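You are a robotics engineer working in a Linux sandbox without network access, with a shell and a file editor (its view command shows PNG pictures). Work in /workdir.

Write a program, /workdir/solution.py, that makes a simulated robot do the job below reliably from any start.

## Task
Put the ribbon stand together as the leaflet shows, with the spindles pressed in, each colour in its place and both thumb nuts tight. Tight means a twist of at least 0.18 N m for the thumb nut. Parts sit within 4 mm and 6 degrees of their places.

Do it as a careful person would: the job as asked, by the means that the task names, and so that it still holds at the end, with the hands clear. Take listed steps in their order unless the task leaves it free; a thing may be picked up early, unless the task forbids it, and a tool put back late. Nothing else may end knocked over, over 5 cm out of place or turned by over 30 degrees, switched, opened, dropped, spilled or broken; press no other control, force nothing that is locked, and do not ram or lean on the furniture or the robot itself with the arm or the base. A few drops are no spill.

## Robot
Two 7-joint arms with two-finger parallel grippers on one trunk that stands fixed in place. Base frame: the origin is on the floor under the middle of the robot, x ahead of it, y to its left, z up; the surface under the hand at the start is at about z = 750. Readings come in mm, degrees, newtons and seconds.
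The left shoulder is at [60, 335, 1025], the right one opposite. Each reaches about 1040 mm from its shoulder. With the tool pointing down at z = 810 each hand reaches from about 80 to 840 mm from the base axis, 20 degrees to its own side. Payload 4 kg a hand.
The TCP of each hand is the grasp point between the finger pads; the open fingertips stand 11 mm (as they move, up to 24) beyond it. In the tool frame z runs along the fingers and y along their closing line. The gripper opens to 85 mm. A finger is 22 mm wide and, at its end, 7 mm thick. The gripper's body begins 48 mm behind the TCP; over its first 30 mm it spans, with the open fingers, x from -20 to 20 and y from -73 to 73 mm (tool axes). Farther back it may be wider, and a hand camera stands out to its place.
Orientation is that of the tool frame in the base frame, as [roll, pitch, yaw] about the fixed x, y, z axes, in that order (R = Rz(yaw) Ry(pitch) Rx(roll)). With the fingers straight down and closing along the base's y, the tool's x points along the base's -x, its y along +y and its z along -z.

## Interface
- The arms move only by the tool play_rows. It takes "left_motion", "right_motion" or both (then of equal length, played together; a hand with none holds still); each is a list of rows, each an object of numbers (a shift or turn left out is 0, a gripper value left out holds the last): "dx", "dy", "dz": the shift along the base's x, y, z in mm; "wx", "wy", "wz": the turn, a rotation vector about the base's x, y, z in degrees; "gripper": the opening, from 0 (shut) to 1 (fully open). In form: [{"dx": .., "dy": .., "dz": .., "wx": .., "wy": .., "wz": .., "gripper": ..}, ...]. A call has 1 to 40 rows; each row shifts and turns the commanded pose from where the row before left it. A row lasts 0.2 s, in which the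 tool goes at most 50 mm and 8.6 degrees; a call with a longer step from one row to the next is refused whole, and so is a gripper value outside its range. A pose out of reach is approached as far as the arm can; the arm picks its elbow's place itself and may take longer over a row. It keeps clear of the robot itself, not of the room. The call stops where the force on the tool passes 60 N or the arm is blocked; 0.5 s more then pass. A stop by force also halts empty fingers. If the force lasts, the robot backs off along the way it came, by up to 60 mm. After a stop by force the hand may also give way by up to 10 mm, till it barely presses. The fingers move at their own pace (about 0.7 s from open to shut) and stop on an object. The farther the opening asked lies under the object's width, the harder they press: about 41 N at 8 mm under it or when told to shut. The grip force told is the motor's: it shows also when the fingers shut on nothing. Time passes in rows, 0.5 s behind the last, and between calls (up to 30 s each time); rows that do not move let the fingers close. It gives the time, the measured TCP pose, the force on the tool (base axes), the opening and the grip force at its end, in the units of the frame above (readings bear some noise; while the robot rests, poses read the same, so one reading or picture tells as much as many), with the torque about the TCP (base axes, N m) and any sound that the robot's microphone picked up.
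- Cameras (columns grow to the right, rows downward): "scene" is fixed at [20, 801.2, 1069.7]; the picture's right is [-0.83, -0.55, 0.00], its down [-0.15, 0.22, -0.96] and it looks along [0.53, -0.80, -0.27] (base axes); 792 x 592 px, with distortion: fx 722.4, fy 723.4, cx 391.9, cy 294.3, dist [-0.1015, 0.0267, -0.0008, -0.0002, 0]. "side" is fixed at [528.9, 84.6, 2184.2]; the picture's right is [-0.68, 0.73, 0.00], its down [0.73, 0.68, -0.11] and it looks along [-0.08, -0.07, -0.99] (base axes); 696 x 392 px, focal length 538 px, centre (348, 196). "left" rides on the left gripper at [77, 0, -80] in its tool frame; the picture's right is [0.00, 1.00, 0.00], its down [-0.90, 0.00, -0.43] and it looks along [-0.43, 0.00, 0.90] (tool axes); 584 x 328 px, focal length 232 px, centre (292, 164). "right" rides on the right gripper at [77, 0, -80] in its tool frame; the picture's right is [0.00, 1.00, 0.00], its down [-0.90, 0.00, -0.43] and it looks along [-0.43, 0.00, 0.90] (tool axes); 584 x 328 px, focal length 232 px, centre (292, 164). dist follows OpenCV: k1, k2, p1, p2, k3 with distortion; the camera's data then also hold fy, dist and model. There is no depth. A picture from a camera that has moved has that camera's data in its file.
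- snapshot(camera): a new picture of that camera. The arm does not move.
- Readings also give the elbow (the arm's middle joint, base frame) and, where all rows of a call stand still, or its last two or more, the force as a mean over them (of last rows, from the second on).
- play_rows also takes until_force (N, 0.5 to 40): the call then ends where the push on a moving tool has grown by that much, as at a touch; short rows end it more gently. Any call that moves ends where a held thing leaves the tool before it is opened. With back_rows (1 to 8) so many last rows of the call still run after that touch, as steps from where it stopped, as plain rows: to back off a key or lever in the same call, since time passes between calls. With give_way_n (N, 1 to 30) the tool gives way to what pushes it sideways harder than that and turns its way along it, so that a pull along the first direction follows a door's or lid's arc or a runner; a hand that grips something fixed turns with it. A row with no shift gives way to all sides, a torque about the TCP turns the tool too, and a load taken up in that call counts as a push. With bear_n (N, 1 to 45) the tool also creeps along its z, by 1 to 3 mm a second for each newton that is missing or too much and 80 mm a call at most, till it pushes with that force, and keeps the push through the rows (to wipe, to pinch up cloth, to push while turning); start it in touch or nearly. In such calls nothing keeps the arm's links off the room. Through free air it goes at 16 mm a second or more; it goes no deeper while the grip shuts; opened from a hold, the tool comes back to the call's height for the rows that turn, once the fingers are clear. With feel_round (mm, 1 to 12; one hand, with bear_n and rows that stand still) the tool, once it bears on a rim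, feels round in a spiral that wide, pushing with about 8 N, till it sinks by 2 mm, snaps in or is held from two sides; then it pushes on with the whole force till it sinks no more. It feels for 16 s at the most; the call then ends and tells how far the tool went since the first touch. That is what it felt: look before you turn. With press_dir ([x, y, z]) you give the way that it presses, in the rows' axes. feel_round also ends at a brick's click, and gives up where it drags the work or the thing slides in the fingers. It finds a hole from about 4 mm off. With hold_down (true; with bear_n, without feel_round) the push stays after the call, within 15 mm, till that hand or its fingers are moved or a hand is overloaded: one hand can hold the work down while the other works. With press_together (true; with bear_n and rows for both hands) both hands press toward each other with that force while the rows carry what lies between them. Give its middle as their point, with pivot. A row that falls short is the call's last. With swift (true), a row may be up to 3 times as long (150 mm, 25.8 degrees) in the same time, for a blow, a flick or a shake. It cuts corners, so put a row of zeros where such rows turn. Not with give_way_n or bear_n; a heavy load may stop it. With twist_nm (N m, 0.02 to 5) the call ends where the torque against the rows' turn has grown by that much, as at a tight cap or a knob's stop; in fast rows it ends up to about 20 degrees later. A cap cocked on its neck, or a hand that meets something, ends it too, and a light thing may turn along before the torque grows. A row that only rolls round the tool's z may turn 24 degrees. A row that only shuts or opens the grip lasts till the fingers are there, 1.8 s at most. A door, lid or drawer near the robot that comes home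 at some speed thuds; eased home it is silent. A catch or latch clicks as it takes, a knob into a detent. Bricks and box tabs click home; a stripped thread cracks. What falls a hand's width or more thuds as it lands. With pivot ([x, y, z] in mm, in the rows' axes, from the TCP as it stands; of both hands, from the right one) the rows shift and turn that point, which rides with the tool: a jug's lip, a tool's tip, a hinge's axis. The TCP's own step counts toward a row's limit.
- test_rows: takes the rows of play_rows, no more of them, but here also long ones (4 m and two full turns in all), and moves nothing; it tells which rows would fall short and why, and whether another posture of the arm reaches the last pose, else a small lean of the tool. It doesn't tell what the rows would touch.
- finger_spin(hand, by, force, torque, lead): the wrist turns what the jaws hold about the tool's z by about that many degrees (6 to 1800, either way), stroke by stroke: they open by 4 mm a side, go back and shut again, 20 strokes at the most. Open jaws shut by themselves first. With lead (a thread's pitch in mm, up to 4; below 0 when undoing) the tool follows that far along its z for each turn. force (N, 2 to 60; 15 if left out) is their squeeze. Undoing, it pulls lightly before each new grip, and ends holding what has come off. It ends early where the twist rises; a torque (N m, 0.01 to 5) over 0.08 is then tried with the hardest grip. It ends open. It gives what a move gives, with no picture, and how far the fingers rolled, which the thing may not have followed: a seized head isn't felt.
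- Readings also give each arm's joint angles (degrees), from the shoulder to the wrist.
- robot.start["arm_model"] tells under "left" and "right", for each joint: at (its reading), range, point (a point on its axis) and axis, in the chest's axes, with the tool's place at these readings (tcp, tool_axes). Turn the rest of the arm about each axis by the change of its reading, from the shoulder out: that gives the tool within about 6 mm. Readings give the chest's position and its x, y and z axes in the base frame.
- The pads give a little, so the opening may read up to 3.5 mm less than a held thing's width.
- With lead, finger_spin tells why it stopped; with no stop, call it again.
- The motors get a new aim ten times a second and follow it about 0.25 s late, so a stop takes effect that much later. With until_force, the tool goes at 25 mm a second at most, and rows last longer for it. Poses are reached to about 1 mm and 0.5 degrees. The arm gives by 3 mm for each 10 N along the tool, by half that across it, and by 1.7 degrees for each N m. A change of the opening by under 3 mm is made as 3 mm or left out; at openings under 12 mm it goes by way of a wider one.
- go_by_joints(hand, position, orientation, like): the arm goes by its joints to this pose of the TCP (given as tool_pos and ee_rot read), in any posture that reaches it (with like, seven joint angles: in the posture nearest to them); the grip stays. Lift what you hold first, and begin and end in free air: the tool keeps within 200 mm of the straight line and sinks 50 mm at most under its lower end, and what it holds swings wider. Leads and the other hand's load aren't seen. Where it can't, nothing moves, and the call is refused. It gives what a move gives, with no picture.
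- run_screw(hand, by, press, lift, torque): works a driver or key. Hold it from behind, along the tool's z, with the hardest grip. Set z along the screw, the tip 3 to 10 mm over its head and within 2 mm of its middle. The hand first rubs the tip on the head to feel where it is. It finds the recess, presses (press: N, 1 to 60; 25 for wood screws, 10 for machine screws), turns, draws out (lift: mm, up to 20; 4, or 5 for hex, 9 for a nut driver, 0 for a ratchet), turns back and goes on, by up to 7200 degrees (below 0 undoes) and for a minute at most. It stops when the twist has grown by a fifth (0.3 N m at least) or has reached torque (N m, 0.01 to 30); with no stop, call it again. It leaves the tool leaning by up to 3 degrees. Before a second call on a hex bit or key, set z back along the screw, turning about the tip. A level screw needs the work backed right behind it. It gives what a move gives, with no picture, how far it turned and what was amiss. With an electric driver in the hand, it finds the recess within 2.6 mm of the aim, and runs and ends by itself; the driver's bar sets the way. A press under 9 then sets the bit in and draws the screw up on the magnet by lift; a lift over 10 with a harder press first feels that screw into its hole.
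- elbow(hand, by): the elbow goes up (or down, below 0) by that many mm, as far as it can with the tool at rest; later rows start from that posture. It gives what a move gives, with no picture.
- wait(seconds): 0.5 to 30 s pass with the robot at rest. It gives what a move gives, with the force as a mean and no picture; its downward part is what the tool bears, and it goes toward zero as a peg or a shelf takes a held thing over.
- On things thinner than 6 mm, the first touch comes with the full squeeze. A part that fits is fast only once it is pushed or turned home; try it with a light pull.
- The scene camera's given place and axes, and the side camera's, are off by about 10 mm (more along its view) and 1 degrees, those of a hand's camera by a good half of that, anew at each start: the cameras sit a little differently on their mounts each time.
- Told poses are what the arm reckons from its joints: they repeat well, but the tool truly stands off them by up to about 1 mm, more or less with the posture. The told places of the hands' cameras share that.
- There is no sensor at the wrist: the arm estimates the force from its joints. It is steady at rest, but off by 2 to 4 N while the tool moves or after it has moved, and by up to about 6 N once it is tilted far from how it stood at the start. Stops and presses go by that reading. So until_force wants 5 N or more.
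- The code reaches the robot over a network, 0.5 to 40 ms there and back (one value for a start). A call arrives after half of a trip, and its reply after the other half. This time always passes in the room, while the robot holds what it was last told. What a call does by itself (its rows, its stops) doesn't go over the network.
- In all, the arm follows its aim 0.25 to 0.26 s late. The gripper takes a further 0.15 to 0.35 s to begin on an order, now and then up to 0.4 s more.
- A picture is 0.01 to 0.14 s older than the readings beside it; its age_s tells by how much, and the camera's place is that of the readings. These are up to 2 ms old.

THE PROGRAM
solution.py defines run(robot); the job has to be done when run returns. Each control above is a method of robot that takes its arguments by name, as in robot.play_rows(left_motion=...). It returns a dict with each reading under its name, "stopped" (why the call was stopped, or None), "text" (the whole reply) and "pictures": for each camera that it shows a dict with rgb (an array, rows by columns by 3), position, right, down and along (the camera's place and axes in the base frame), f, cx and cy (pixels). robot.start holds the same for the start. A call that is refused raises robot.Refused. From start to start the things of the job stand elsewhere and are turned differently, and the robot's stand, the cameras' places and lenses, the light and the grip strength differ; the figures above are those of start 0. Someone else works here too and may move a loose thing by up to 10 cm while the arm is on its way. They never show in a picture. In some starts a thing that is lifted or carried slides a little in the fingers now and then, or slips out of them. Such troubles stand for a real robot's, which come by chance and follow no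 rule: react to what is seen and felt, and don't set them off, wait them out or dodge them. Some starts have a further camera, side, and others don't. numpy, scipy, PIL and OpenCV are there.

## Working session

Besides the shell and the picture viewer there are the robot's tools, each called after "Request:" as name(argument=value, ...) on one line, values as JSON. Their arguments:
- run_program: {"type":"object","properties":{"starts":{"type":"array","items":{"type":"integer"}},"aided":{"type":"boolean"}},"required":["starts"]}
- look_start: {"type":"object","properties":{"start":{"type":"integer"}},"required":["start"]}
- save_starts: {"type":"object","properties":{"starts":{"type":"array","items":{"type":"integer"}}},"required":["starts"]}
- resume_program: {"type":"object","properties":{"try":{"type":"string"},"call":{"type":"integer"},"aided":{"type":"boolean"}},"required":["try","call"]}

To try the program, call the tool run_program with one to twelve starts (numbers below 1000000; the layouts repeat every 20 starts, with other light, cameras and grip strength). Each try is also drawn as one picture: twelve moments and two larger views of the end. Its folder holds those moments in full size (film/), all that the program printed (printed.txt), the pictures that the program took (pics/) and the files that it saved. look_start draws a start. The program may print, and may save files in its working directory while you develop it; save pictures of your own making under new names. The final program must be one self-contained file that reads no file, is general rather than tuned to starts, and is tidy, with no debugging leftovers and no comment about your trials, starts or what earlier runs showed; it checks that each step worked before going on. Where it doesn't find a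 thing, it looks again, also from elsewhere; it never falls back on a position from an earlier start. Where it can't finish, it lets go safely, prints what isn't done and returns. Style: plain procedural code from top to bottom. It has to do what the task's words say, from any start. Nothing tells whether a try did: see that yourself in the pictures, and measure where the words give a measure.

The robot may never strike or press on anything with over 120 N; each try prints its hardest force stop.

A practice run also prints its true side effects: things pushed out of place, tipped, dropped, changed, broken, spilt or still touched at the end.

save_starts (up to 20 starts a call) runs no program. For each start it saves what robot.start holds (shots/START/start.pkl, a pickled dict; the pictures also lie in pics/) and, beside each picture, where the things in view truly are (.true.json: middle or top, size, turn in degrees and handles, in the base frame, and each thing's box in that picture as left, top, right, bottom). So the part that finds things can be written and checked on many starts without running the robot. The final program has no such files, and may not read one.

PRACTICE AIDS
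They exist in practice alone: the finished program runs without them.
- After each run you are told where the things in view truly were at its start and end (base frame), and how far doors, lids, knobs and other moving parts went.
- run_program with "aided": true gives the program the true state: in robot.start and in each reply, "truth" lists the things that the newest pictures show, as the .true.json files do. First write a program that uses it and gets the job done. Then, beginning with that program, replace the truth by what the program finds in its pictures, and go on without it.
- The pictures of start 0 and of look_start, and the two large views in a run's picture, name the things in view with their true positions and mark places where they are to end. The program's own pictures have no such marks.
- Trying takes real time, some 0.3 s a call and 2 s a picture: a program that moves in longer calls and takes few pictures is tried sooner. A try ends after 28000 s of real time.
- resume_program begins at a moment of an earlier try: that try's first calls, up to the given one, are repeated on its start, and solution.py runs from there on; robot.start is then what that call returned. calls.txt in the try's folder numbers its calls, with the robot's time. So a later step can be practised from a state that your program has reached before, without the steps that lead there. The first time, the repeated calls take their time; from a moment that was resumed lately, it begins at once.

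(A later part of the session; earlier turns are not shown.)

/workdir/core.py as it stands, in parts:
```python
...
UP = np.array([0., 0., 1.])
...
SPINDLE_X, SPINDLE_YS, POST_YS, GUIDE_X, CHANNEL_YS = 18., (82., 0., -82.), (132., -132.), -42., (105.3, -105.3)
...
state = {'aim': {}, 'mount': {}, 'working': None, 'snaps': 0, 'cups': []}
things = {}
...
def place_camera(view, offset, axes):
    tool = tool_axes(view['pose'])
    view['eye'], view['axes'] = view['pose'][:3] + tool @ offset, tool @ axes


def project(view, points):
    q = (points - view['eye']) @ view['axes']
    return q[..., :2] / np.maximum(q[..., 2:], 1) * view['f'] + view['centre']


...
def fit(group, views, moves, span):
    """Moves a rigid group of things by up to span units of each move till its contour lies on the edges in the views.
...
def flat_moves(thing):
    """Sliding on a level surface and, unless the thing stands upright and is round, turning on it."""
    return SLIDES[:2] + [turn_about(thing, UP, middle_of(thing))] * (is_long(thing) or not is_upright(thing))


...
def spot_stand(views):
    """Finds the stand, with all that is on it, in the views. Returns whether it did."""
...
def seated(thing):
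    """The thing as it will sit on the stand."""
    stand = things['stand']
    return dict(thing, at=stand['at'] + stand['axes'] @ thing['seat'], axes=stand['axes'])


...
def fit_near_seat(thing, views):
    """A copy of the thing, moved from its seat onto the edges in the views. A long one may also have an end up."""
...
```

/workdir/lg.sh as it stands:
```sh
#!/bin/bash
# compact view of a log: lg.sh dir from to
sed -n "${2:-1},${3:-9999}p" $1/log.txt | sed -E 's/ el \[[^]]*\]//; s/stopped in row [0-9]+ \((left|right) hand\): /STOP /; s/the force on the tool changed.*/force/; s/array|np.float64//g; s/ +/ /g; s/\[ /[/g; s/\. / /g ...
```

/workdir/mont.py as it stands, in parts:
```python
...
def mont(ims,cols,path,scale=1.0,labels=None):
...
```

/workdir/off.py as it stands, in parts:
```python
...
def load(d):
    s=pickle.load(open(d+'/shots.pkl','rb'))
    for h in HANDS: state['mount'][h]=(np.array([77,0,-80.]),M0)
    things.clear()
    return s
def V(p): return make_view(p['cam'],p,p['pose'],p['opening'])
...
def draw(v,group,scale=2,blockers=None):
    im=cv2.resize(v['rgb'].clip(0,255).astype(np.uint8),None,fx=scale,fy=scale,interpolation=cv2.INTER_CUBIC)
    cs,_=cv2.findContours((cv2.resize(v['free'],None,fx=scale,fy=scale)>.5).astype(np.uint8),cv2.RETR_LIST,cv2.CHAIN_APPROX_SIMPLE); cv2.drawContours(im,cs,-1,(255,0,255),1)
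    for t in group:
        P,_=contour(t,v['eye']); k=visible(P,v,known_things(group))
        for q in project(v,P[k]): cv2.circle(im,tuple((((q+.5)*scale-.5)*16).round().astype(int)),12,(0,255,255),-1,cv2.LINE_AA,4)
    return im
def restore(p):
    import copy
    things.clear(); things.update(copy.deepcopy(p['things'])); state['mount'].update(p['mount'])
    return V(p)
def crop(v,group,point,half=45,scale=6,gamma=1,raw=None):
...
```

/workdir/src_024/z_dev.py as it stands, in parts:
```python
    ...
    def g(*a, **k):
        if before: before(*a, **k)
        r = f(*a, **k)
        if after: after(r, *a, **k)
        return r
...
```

View /workdir/runs/026_start165/film.png

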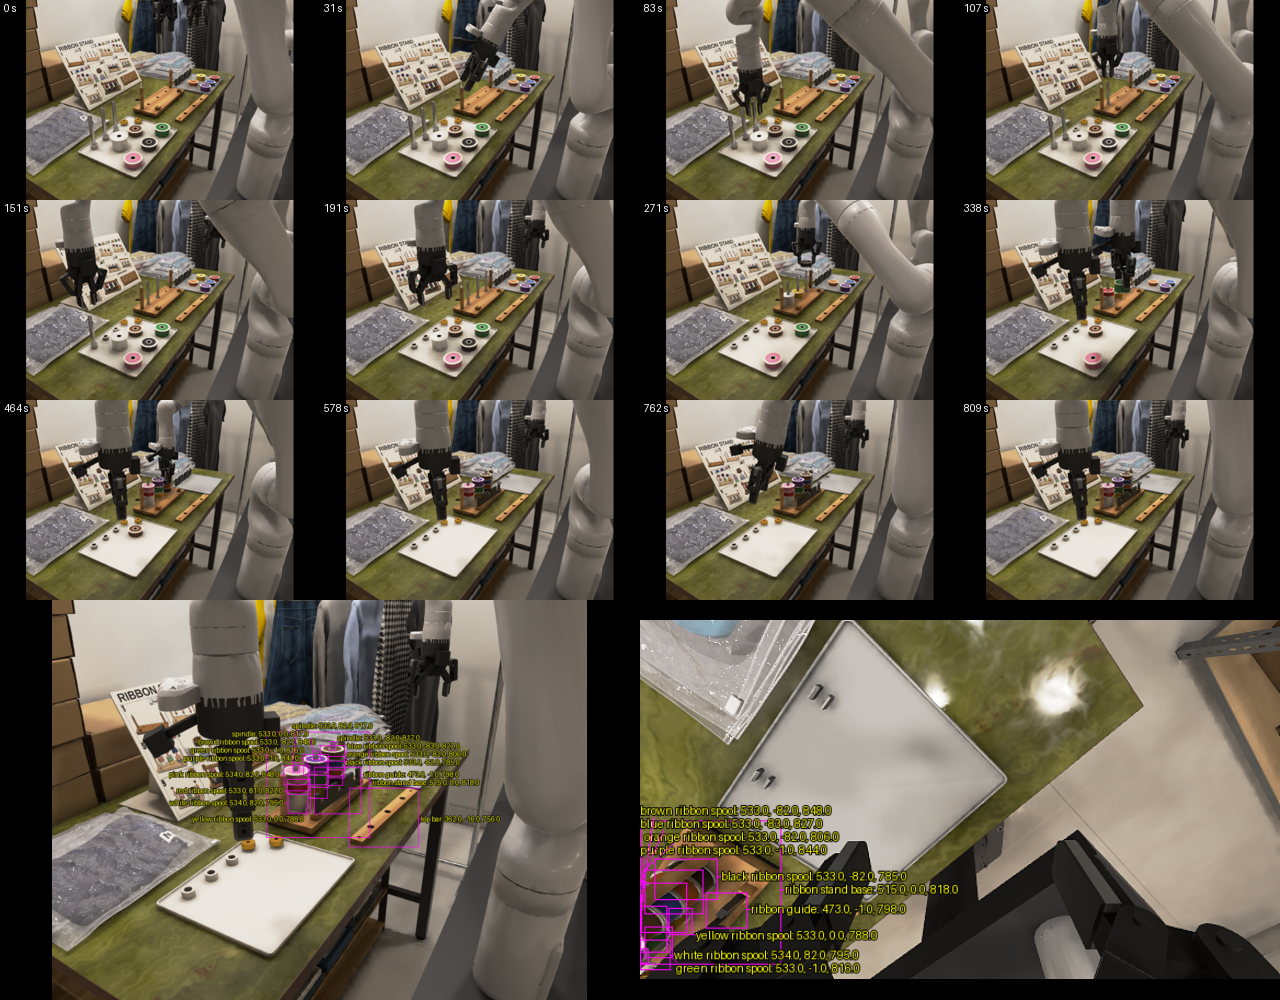

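```bash
cd /workdir && W=330 ./lg.sh runs/026_start165 552 600 | grep -v "look_round" | head -60; cat mont.py; cat ov.sh; python3 - <<'EOF'
import pickle, numpy as np, cv2
from mont import mont
S=pickle.load(open('runs/026_start165/shots.pkl','rb'))
ims=[cv2.resize(S[i]['rgb'],None,fx=1.6,fy=1.6,interpolation=cv2.INTER_CUBIC) for i in (73,74,75,76,78,80)]
mont(ims,2,'v/g165.png')
EOF
```

```text
 666.5 stand True [514.4 -1 750 ] -0.16 q0.65 n590 
 669.1 move r [393.7 30.3 944 41.1 15 0 ] err [0.5 0.6 0.1 0.2 -0.1 0.2] F [-1.0, -1.6, 0.1] o 85.1 
 669.1 stand True [514.6 -0.5 750 ] 0.0 q0.67 n681 
 671.6 move r [433.3 -6.1 944 -3.9 15 0 ] err [0.2 -0.4 0 -0.3 0.1 0 ] F [-2.0, -0.7, -0.9] o 85.1 
 671.6 stand True [515 -0.7 750 ] -0.1 q0.65 n832 
 671.6 SEATED guide False loose q0.51 n778 
 671.6 PLAN guide {'hand': 'left', 'offset': -41, 'lean': 8, 'room': 16, 'take': ([473 , 33.6, 831.6, -89.4, 5 , 0 ]), 'rise': (0.0), 'cost': (11.417390859155173), 'goal': None, 'leave': ([473 , 36.4, 823.5, -90.1, 8 , 0 ]), 'drop': (5.1411092512357754)}
 675.6 move r [400 -430 944 -45 0 0.] err [0.3 -0.6 0.1 0.1 0.1 0.2] F [0.7, -0.5, 0.3] o 85.1 
 680.0 move l [473.5 22.9 934 -89.4 5 0 ] err [0.2 -0.9 -0.1 0 -0.1 0.3] F [0.2, -0.4, 0.8] o 44.8 
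 680.0 look 108 l take
 680.0 spot guide False [473.4 -0.6 776.6] q0.51 q0.23 n244 
 680.0 TAKE guide lost
 683.4 move l [358.4 19.2 944 -89.4 4.9 0 ] err [-0.1 -0.2 -0.4 0.1 -0 0.2] F [-0.7, -1.4, 2.1] o 84.8 
 683.4 stand True [515 0.7 750 ] -0.18 q0.63 n595 
 686.0 move l [402.2 -41.3 944 -44.4 4.9 0 ] err [0.7 -0.8 -0.2 -0.1 -0 -0.1] F [0.6, -0.1, 1.8] o 84.8 
 686.0 stand True [514.9 0.5 750 ] -0.18 q0.61 n630 
 688.5 move l [451.8 2.3 944 0.6 4.9 0 ] err [-0.6 -0.3 0.3 0.1 0.1 0.2] F [2.5, -2.0, 0.1] o 84.8 
 688.5 stand True [514.6 0.6 750 ] -0.11 q0.61 n749 
 688.5 SEATED guide False lost q0.41 n796 
 688.5 SEARCH guide
 691.8 move l [371.6 2.9 950 -64 15 0 ] err [-0.2 0.1 -0.3 -0 -0.1 -0.2] F [0.8, -2.1, 1.2] o 84.8 
 693.8 move l [533.4 81.7 950 -64 15 0 ] err [0.2 0.8 0 -0 -0.2 -0.2] F [0.8, -1.5, 0.2] o 84.8 
 696.2 move l [449.6 99.4 950 -14 15 0 ] err [0.6 -0 0.5 0.1 0.1 -0.1] F [1.5, -0.3, 1.2] o 84.8 
 698.1 move l [406 -75.2 950 -14 15 0 ] err [-0.7 0 0 0.1 0.1 0 ] F [0.9, -0.1, 2.0] o 84.8 
 698.1 fallen guide []
 706.7 move l [509 244 950 -28.7 15 0 ] err [0.2 0.4 -0.1 -0.2 0 0.2] F [0.3, -1.2, 1.5] o 84.8 
 708.7 move l [595.4 401.9 950 -28.7 15 0 ] err [-0.6 0.1 0.3 -0.3 0 0.1] F [-0.6, -1.8, 0.8] o 84.8 
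 711.1 move l [516.8 367.9 950 21.3 15 0 ] err [-0.3 -0.3 0.3 0.1 0.1 -0.1] F [0.4, -0.4, 0.5] o 84.8 
 713.0 move l [582.2 200.2 950 21.3 15 0 ] err [0.3 0.2 -0.2 -0 0.1 0 ] F [1.8, -1.1, 0.8] o 84.8 
 713.0 fallen guide []
 721.1 move l [400 430 944 45 0 0.] err [0.3 -0.5 0.5 0 -0.2 -0.1] F [2.0, -1.5, 0.6] o 84.8 
 722.8 move r [527.7 -352.6 950 -19 15 0 ] err [0.4 1.1 -0.6 -0.4 0 0.1] F [-0.3, -0.2, -2.5] o 85.1 
 724.8 move r [586.4 -182.4 950 -19 15 0 ] err [0.3 0.3 0 -0 -0.1 -0.2] F [-0.7, -0.1, -1.4] o 85.1 
 727.1 move r [514.3 -221.8 950 31 15 0 ] err [-0 -0.3 0.2 -0.1 0.2 -0.1] F [-0.4, -0.3, 1.1] o 85.1 
import cv2,numpy as np
def mont(ims,cols,path,scale=1.0,labels=None):
    out=[]
    for i,a in enumerate(ims):
        a=np.ascontiguousarray(a)
        if a.dtype!=np.uint8: a=np.clip(a,0,255).astype(np.uint8)
        if a.ndim==2: a=cv2.cvtColor(a,cv2.COLOR_GRAY2RGB)
        if scale!=1: a=cv2.resize(a,None,fx=scale,fy=scale,interpolation=cv2.INTER_CUBIC if scale>1 else cv2.INTER_AREA)
        a=a.copy()
        t=str(labels[i]) if labels is not None else str(i)
        cv2.putText(a,t,(4,14),cv2.FONT_HERSHEY_SIMPLEX,0.45,(0,0,0),3); cv2.putText(a,t,(4,14),cv2.FONT_HERSHEY_SIMPLEX,0.45,(255,255,0),1)
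        out.append(a)
    H=max(a.shape[0] for a in out); W=max(a.shape[1] for a in out)
    rows=(len(out)+cols-1)//cols
    M=np.zeros((rows*H,cols*W,3),np.uint8)
    for i,a in enumerate(out): M[i//cols*H:i//cols*H+a.shape[0],i%cols*W:i%cols*W+a.shape[1]]=a
    cv2.imwrite(path,M[...,::-1])
#!/bin/bash
# overview of a log: only the capital lines and fallen finds
grep -nE "^ *[0-9.]+ ([A-Z]{3,}| fallen)|Traceback|Error" runs/$1/log.txt | grep -v SURVEY | sed -E "s/array|np.float64//g; s/'//g; s/ +/ /g; s/\[ /[/g; s/\. / /g; s/\.,/,/g; s/([0-9]\.[0-9])[0-9]+/\1/g; s/offset/off/; s/take: \(\[[^,]*,[^,]*,[^,]*, ([^,]*),([^,]*),[^)]*\)/take \1\2/; s/leave: \(\[[^,]*,[^,]*,[^,]*, ([^,]*),([^,]*),[^)]*\)/leave \1\2/; s/goal: None, //; s/(room|drop): [^,]*, //g" | cut -c1-${W:-170} | sed -n "${2:-1},${3:-999}p"
```

View /workdir/v/g165.png

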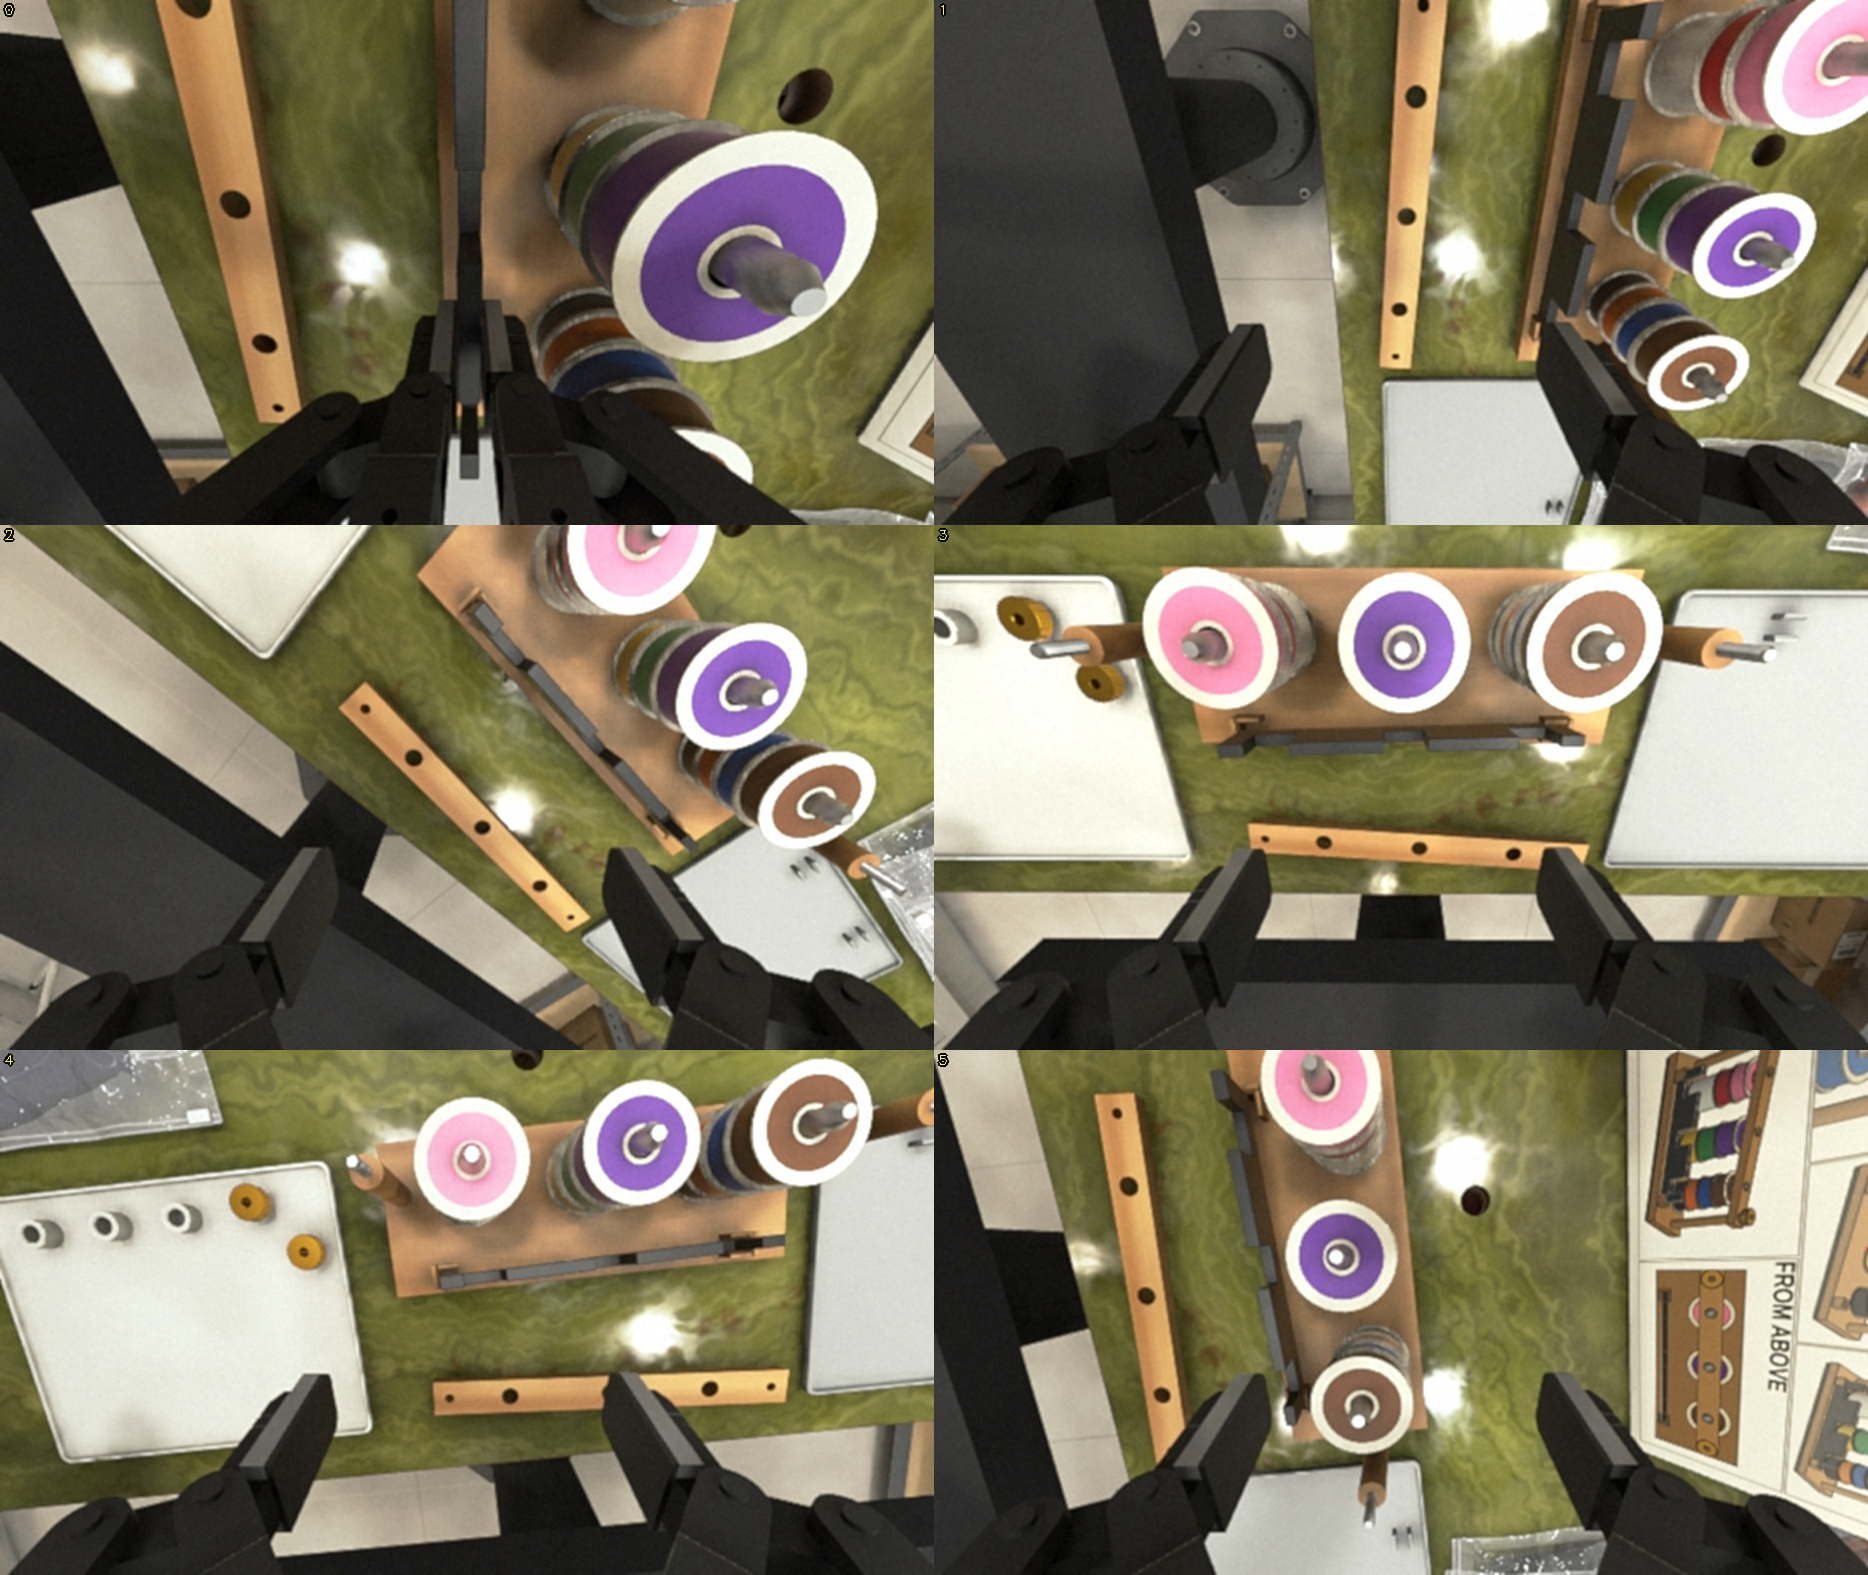

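```bash
cd /workdir && cat off.py && grep -h "SEATED guide" runs/02[046]_start*/log.txt | awk '{print $4,$5,$6,$7}' | sort | uniq -c | sort -k4 | head -50; for r in runs/02[046]_start*; do n=$(grep -n "TAKE guide held" $r/log.txt | tail -1 | cut -d: -f1); echo $r $(sed -n "$n,$((n+16))p" $r/log.txt | grep -E "stand True" | sed -E 's/ +/ /g; s/stand True//; s/ 750\. *//' | head -2 | cut -d' ' -f3- | tr '\n' ' '); done
```

```text
import pickle,glob,time,numpy as np,cv2
from core import *
import core
from mont import mont
np.set_printoptions(precision=2,suppress=True,linewidth=170)
a=np.arcsin(.43); M0=np.array([[0,1,0],[-np.cos(a),0,-np.sin(a)],[-np.sin(a),0,np.cos(a)]]).T
def load(d):
    s=pickle.load(open(d+'/shots.pkl','rb'))
    for h in HANDS: state['mount'][h]=(np.array([77,0,-80.]),M0)
    things.clear()
    return s
def V(p): return make_view(p['cam'],p,p['pose'],p['opening'])
def truth(s):
    T={}
    for p in s:
        for t in p['truth'] or []: T[t['name'],tuple(t['centre'])]=t
    return list(T.values())
def draw(v,group,scale=2,blockers=None):
    im=cv2.resize(v['rgb'].clip(0,255).astype(np.uint8),None,fx=scale,fy=scale,interpolation=cv2.INTER_CUBIC)
    cs,_=cv2.findContours((cv2.resize(v['free'],None,fx=scale,fy=scale)>.5).astype(np.uint8),cv2.RETR_LIST,cv2.CHAIN_APPROX_SIMPLE); cv2.drawContours(im,cs,-1,(255,0,255),1)
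    for t in group:
        P,_=contour(t,v['eye']); k=visible(P,v,known_things(group))
        for q in project(v,P[k]): cv2.circle(im,tuple((((q+.5)*scale-.5)*16).round().astype(int)),12,(0,255,255),-1,cv2.LINE_AA,4)
    return im
def restore(p):
    import copy
    things.clear(); things.update(copy.deepcopy(p['things'])); state['mount'].update(p['mount'])
    return V(p)
def crop(v,group,point,half=45,scale=6,gamma=1,raw=None):
    c=project(v,point).round().astype(int)
    src=v['rgb'] if raw is None else raw.astype(np.float32)
    im=cv2.getRectSubPix((255*(src/255).clip(0,1)**gamma).astype(np.uint8),(2*half+1,2*half+1),tuple(map(float,c)))
    im=cv2.resize(im,None,fx=scale,fy=scale,interpolation=cv2.INTER_CUBIC)
    for t in group:
        P,_=contour(t,v['eye']); k=visible(P,v,known_things(group))
        for q in project(v,P[k])-c+half: cv2.circle(im,tuple((((q+.5)*scale-.5)*16).round().astype(int)),20,(255,0,0),-1,cv2.LINE_AA,4)
    return im
      1 False lost q0.41 n796
      1 False lost q0.46 n816
      1 False loose q0.51 n778
      1 True placed q0.56 n481
      1 True placed q0.60 n244
      1 True placed q0.65 n198
      1 True placed q0.67 n230
      1 True placed q0.67 n233
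      1 True placed q0.67 n256
      1 True placed q0.68 n275
      1 True placed q0.70 n240
      1 True placed q0.70 n248
      1 True placed q0.71 n261
      1 True placed q0.72 n259
      1 True placed q0.72 n268
      1 True placed q0.73 n190
      1 True placed q0.73 n217
      1 True placed q0.73 n247
      1 True placed q0.73 n253
      1 True placed q0.74 n218
      1 True placed q0.74 n219
      1 True placed q0.74 n270
      1 True placed q0.75 n231
      1 True placed q0.75 n255
      1 True placed q0.76 n236
      1 True placed q0.76 n264
      1 True placed q0.76 n271
      1 True placed q0.77 n209
      1 True placed q0.77 n212
      1 True placed q0.77 n257
      1 True placed q0.78 n181
      1 True placed q0.78 n246
      1 True placed q0.78 n250
      1 True placed q0.79 n211
      1 True placed q0.79 n222
      1 True placed q0.80 n256
      1 True placed q0.81 n201
      1 True placed q0.83 n235
runs/020_start120 [515. -1.3] -0.03 q0.76 n487 [515. -0.6] -0.05 q0.58 n287
runs/020_start121 [562. 47.6] -73.69 q0.61 n482 [562.3 47.7] -73.68 q0.56 n267
runs/020_start122 [515. 49.] -0.13 q0.71 n443 [515.3 49.] -0.08 q0.51 n253
runs/020_start124 [541.2 127.4] 90.93 q0.79 n476 [541.3 127.2] 91.0 q0.62 n252
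runs/020_start125 [515. 0.3] 0.01 q0.80 n484 [514.8 0.3] 0.1 q0.56 n268
runs/020_start126 [664.4 50.1] 0.28 q0.74 n525 [664.5 50.3] 0.38 q0.54 n296
runs/020_start127 [614.2 -1.3] 0.21 q0.71 n470 [614.2 -1.2] 0.31 q0.49 n266
runs/020_start128 [614.9 100.3] 0.04 q0.79 n511 [615. 100.5] 0.03 q0.67 n289
runs/020_start129 [565.9 99.7] 0.01 q0.70 n478 [565.8 99.9] 0.08 q0.58 n279
runs/020_start131 [677. 13.] -87.42 q0.69 n462 [677.1 12.9] -87.23 q0.57 n271
runs/020_start133 [685.6 36.9] -101.59 q0.73 n564 [685.7 36.7] -101.63 q0.57 n331
runs/020_start136 [665.3 99.5] -0.29 q0.70 n556 [665.4 99.4] -0.28 q0.66 n323
runs/024_start141 [561.5 48.4] -73.47 q0.66 n492 [561.5 48.3] -73.55 q0.46 n273
runs/024_start143 [564.2 -0.4] 0.25 q0.72 n466 [563.9 -0.3] 0.44 q0.48 n275
runs/024_start150 [615.6 99.5] -0.21 q0.72 n524 [615.7 100.] -0.17 q0.56 n272
runs/024_start151 [677.2 13.] -87.18 q0.73 n547 [677.3 13.3] -87.17 q0.62 n303
runs/024_start152 [665.3 151.1] 0.21 q0.75 n507 [666. 151.6] 0.11 q0.65 n293
runs/024_start153 [685.8 36.8] -102.08 q0.72 n514 [685.9 36.8] -102.15 q0.64 n296
runs/024_start154 [665.5 49.4] -0.13 q0.76 n503 [665.2 49.4] 0.01 q0.57 n284
runs/024_start155 [615. 0.7] 0.01 q0.80 n477 [615.3 0.7] -0.0 q0.62 n262
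runs/024_start156 [665.2 99.9] -0.03 q0.70 n488 [664.6 99.9] -0.05 q0.57 n286
runs/024_start157 [565. 99.7] 0.15 q0.73 n431 [564.6 99.7] 0.28 q0.52 n245
runs/024_start158 [565.2 -0.6] 0.25 q0.71 n486 [565.3 -0.2] 0.26 q0.55 n259
runs/024_start159 [613.6 149.1] -0.23 q0.76 n431 [613.2 149.4] -0.22 q0.53 n256
runs/026_start160 [515.2 -0.3] 0.06 q0.79 n464 [515.2 -0.3] 0.07 q0.65 n210
runs/026_start161 [561.2 46.7] -73.38 q0.68 n443 [561.4 46.7] -73.24 q0.56 n261
runs/026_start162 [513.5 51.5] 0.31 q0.74 n533 [514. 51.6] 0.33 q0.56 n293
runs/026_start163 [564.7 0.2] -0.02 q0.71 n489 [564.6 0.1] -0.05 q0.44 n266
runs/026_start164 [540.8 127.5] 91.11 q0.73 n436 [541.5 127.7] 91.0 q0.52 n225
runs/026_start165 [514.7 -1.] -0.04 q0.72 n479 [514. -0.7] 0.22 q0.50 n260
runs/026_start166 [664.9 49.9] -0.07 q0.71 n447 [664.9 50.] -0.0 q0.55 n257
runs/026_start167 [614.3 -0.9] -0.03 q0.79 n488 [614.3 -0.9] -0.18 q0.54 n291
runs/026_start168 [614.7 99.9] 0.06 q0.73 n491 [614.4 100.4] 0.01 q0.59 n271
runs/026_start169 [565.3 100.2] 0.12 q0.73 n479 [565.2 100.4] 0.14 q0.52 n285
runs/026_start170 [615.1 98.6] -0.1 q0.70 n515 [614.7 99.2] -0.11 q0.50 n292
runs/026_start174 [665.4 50.1] 0.03 q0.73 n471 [665.2 49.8] 0.01 q0.52 n213
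```

```bash
cd /workdir && cat > t97.py <<'EOF'
from off import *
S=load('runs/026_start165')
def rel(t):
    st=things['stand']; s=seated(things['guide'])
    d=(t['at']-s['at'])@st['axes']; r=Rotation.from_matrix(st['axes'].T@t['axes']).as_rotvec(degrees=True)
    return f"d {d} rot {r} q{t['quality']:.2f} n{t['seen']}"
ims=[]
for idx in ([74],[74,75],[74,75,76],[105],[105,106],[105,106,107],[109],[109,110,111],[108]):
    restore(S[idx[-1]]); g=things['guide']; g['state']='lost'
    views=[V(S[i]) for i in idx]
    g.update(seated(g),state='loose'); spot_stand(views[-1:]); g.update(seated(g),state='lost')
    t=fit_near_seat(g,views); print(idx,'near_seat',rel(t))
    s=seated(g); s['quality'],s['seen']=fit([s],views,flat_moves(s),1); print('     seated   ',rel(s))
    a,b,_=t['axes'].T
    for k in range(2):
        t['quality'],t['seen']=fit([t],views,[np.r_[a,0,0,0],np.r_[0,0,0,UP]/110,np.r_[0,0,0,b]/40],4)
        t['quality'],t['seen']=fit([t],views,[np.r_[a,0,0,0],np.r_[b,0,0,0],np.r_[UP,0,0,0],np.r_[0,0,0,UP]/110,np.r_[0,0,0,a]/110,np.r_[0,0,0,b]/40],0)
    print('     free     ',rel(t))
    if len(idx)==3 and idx[0]==74: ims+=[draw(v,[t],2) for v in views]
    if idx==[108]: ims+=[draw(v,[t],2) for v in views]
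mont(ims,2,'v/g165b.png',.8)
EOF
python3 t97.py
```

```text
[74] near_seat d [-0.08 -0.42  6.7 ] rot [2.18 0.   0.07] q0.57 n231
     seated    d [ 2.42 -1.43  0.  ] rot [0.   0.   0.49] q0.29 n235
     free      d [-0.71 -0.11  6.8 ] rot [2.79 2.56 0.31] q0.76 n231
[74, 75] near_seat d [0.91 0.   6.97] rot [3.06 0.02 0.7 ] q0.49 n502
     seated    d [ 1.65 -1.6   0.  ] rot [0.   0.   0.48] q0.37 n496
     free      d [-1.3   0.3   7.29] rot [3.65 3.42 0.87] q0.67 n513
[74, 75, 76] near_seat d [ 0.55 -0.28  6.93] rot [3.42 0.02 0.71] q0.46 n816
     seated    d [ 1.25 -1.81  0.  ] rot [0.   0.   0.48] q0.33 n790
     free      d [-1.88 -0.16  7.39] rot [3.69 3.79 0.87] q0.65 n812
[105] near_seat d [-0.07 -0.36  6.95] rot [2.08 0.01 0.35] q0.49 n223
     seated    d [ 2.5  -1.56  0.  ] rot [ 0.    0.   -0.32] q0.41 n229
     free      d [-0.61  0.04  5.88] rot [3.14 3.01 0.69] q0.73 n227
[105, 106] near_seat d [ 0.37 -0.48  6.75] rot [2.25 0.01 0.47] q0.45 n495
     seated    d [ 2.13 -1.67  0.  ] rot [ 0.    0.   -0.17] q0.39 n507
     free      d [-1.16 -0.11  6.12] rot [3.41 3.42 0.71] q0.74 n518
[105, 106, 107] near_seat d [0.38 0.06 6.14] rot [3.05 0.02 0.72] q0.51 n778
     seated    d [ 0.48 -1.57  0.  ] rot [0.   0.   0.77] q0.39 n784
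     free      d [-1.61  0.1   6.13] rot [3.49 3.58 0.81] q0.68 n808
[109] near_seat d [-0.06 -0.26  7.16] rot [2.05 0.   0.14] q0.47 n243
     seated    d [ 2.82 -1.4   0.  ] rot [ 0.    0.   -0.66] q0.40 n247
     free      d [-0.87  0.1   7.42] rot [4.07 3.02 1.19] q0.71 n245
[109, 110, 111] near_seat d [0.3  0.05 7.86] rot [2.96 0.02 0.74] q0.41 n796
     seated    d [-0.76 -1.17  0.  ] rot [0. 0. 1.] q0.29 n787
     free      d [-1.23  0.18  7.77] rot [3.91 4.   1.02] q0.59 n808
[108] near_seat d [0.53 0.13 7.25] rot [3.73 0.02 0.53] q0.48 n242
     seated    d [ 0.81 -0.68  0.  ] rot [0.   0.   0.36] q0.36 n242
     free      d [-1.48  0.16  7.5 ] rot [4.13 4.07 0.77] q0.63 n250
```

View /workdir/v/g165b.png

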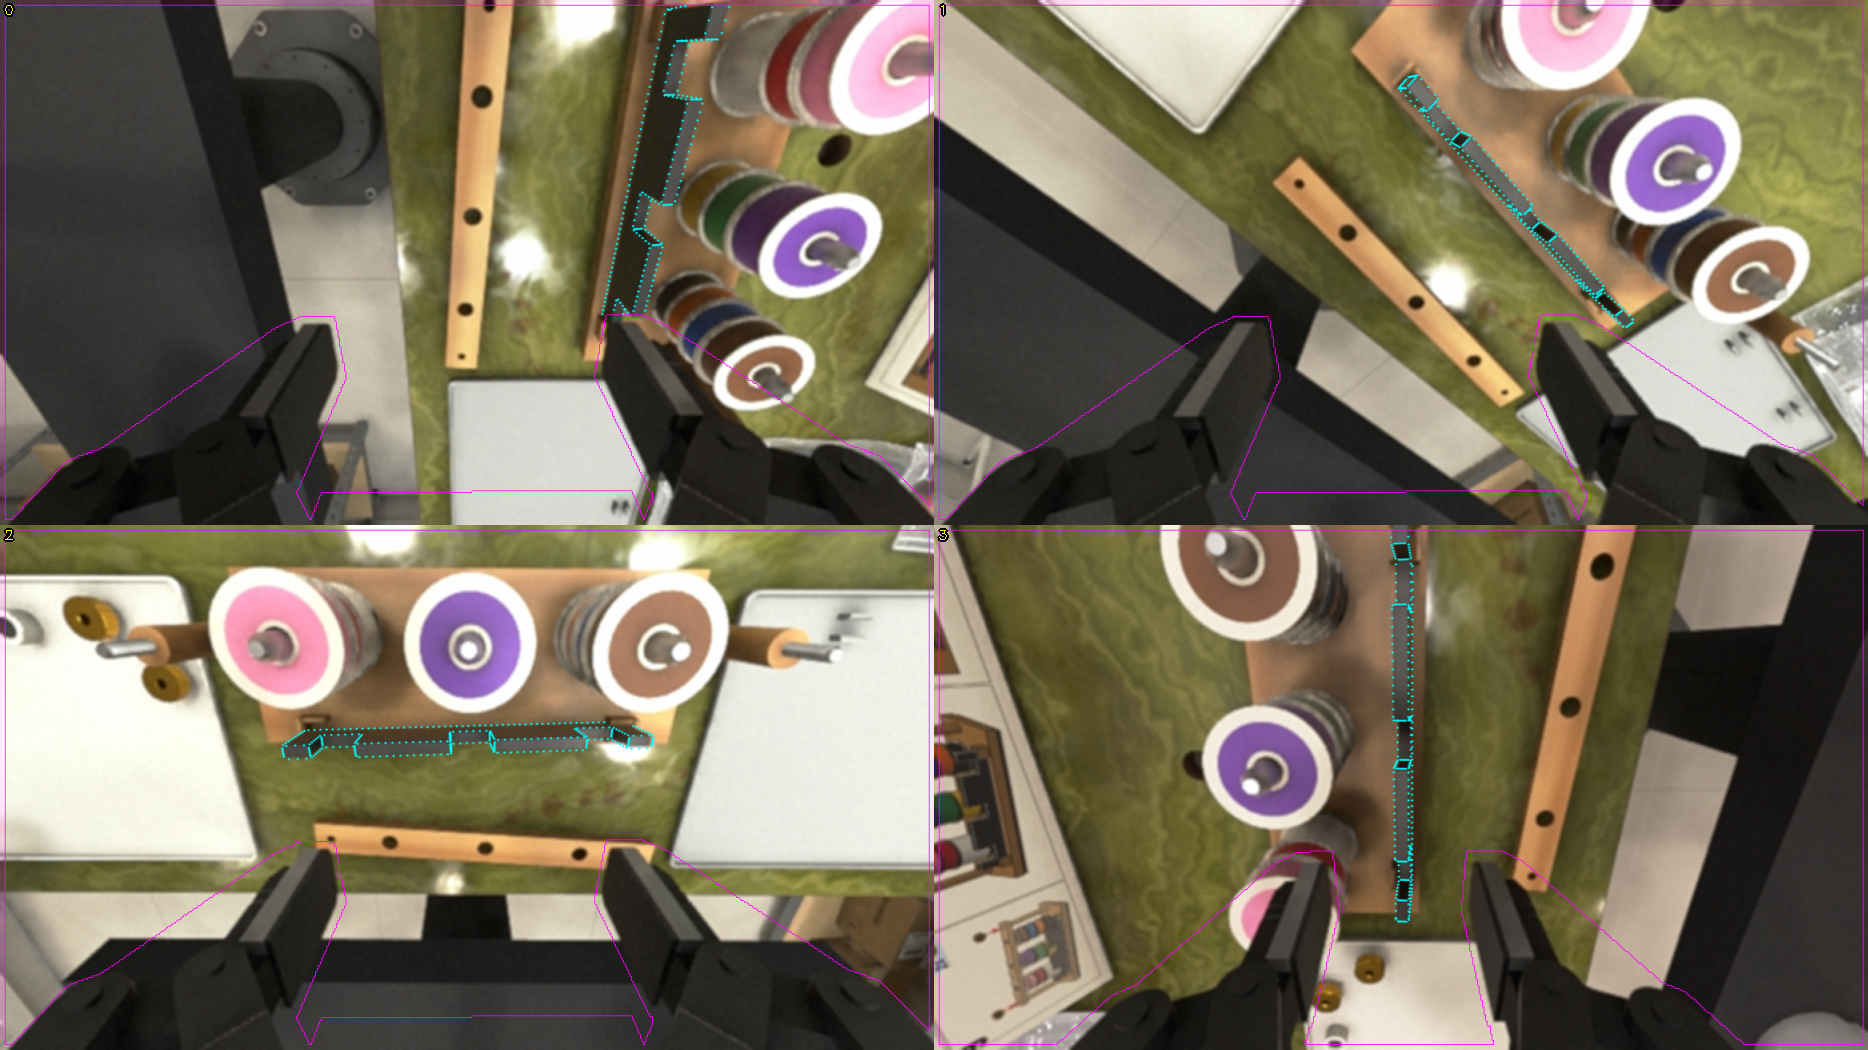

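```bash
cd /workdir; cat > t98.py <<'EOF'
from off import *
import glob
ims=[];best=[]
for d in sorted(glob.glob('runs/026_start*'))[:8]:
    S=load(d)
    for i,p in enumerate(S):
        th=p['things']
        if 'at' not in th['stand'] or th['guide']['state'] in('placed',) or th['bar']['state']!='loose' or i<14 or i>68: continue
        state['mount'].update(p['mount'])
        v=dict(pose=p['pose'],f=p['f'],centre=np.array([p['cx'],p['cy']])); place_camera(v,*p['mount'][p['cam']])
        for y in CHANNEL_YS:
            c=th['stand']['at']+th['stand']['axes']@[GUIDE_X,y,34]
            q=project(v,c); r=c-v['eye']; dist=np.linalg.norm(r)
            if 30<q[0]<550 and 30<q[1]<200: best.append((dist*(1+ (1+r[2]/dist)*1.5),d,i,c))
best.sort(key=lambda b:b[0])
for b in best[:12]:
    S=load(b[1]); v=restore(S[b[2]]); print(b[:3], np.linalg.norm(b[3]-v['eye']))
    ims.append(crop(v,[things['stand']] if len(ims)%2 else [],b[3],24,8,raw=S[b[2]]['rgb']))
mont(ims,4,'v/chan.png')
EOF
python3 t98.py
```

```text
(np.float64(197.17641211829175), 'runs/026_start164', 25) 178.26241037087115
(np.float64(207.49236550547195), 'runs/026_start164', 15) 181.9375762410429
(np.float64(225.07217490713353), 'runs/026_start164', 49) 221.49398317554542
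(np.float64(225.50268022963846), 'runs/026_start164', 61) 221.81291761540987
(np.float64(242.74986650571864), 'runs/026_start164', 50) 237.98471807539943
(np.float64(243.06199827817628), 'runs/026_start164', 65) 228.2162661866273
(np.float64(243.55445755359167), 'runs/026_start164', 62) 239.07143768190167
(np.float64(249.38382577179587), 'runs/026_start161', 41) 235.25570565061355
(np.float64(256.32444258874744), 'runs/026_start164', 37) 234.08491770086786
(np.float64(257.74388500356304), 'runs/026_start164', 66) 244.77302360436056
(np.float64(258.2204012141055), 'runs/026_start161', 42) 248.93427546955203
(np.float64(263.5045473235407), 'runs/026_start160', 25) 203.37314611836058
```

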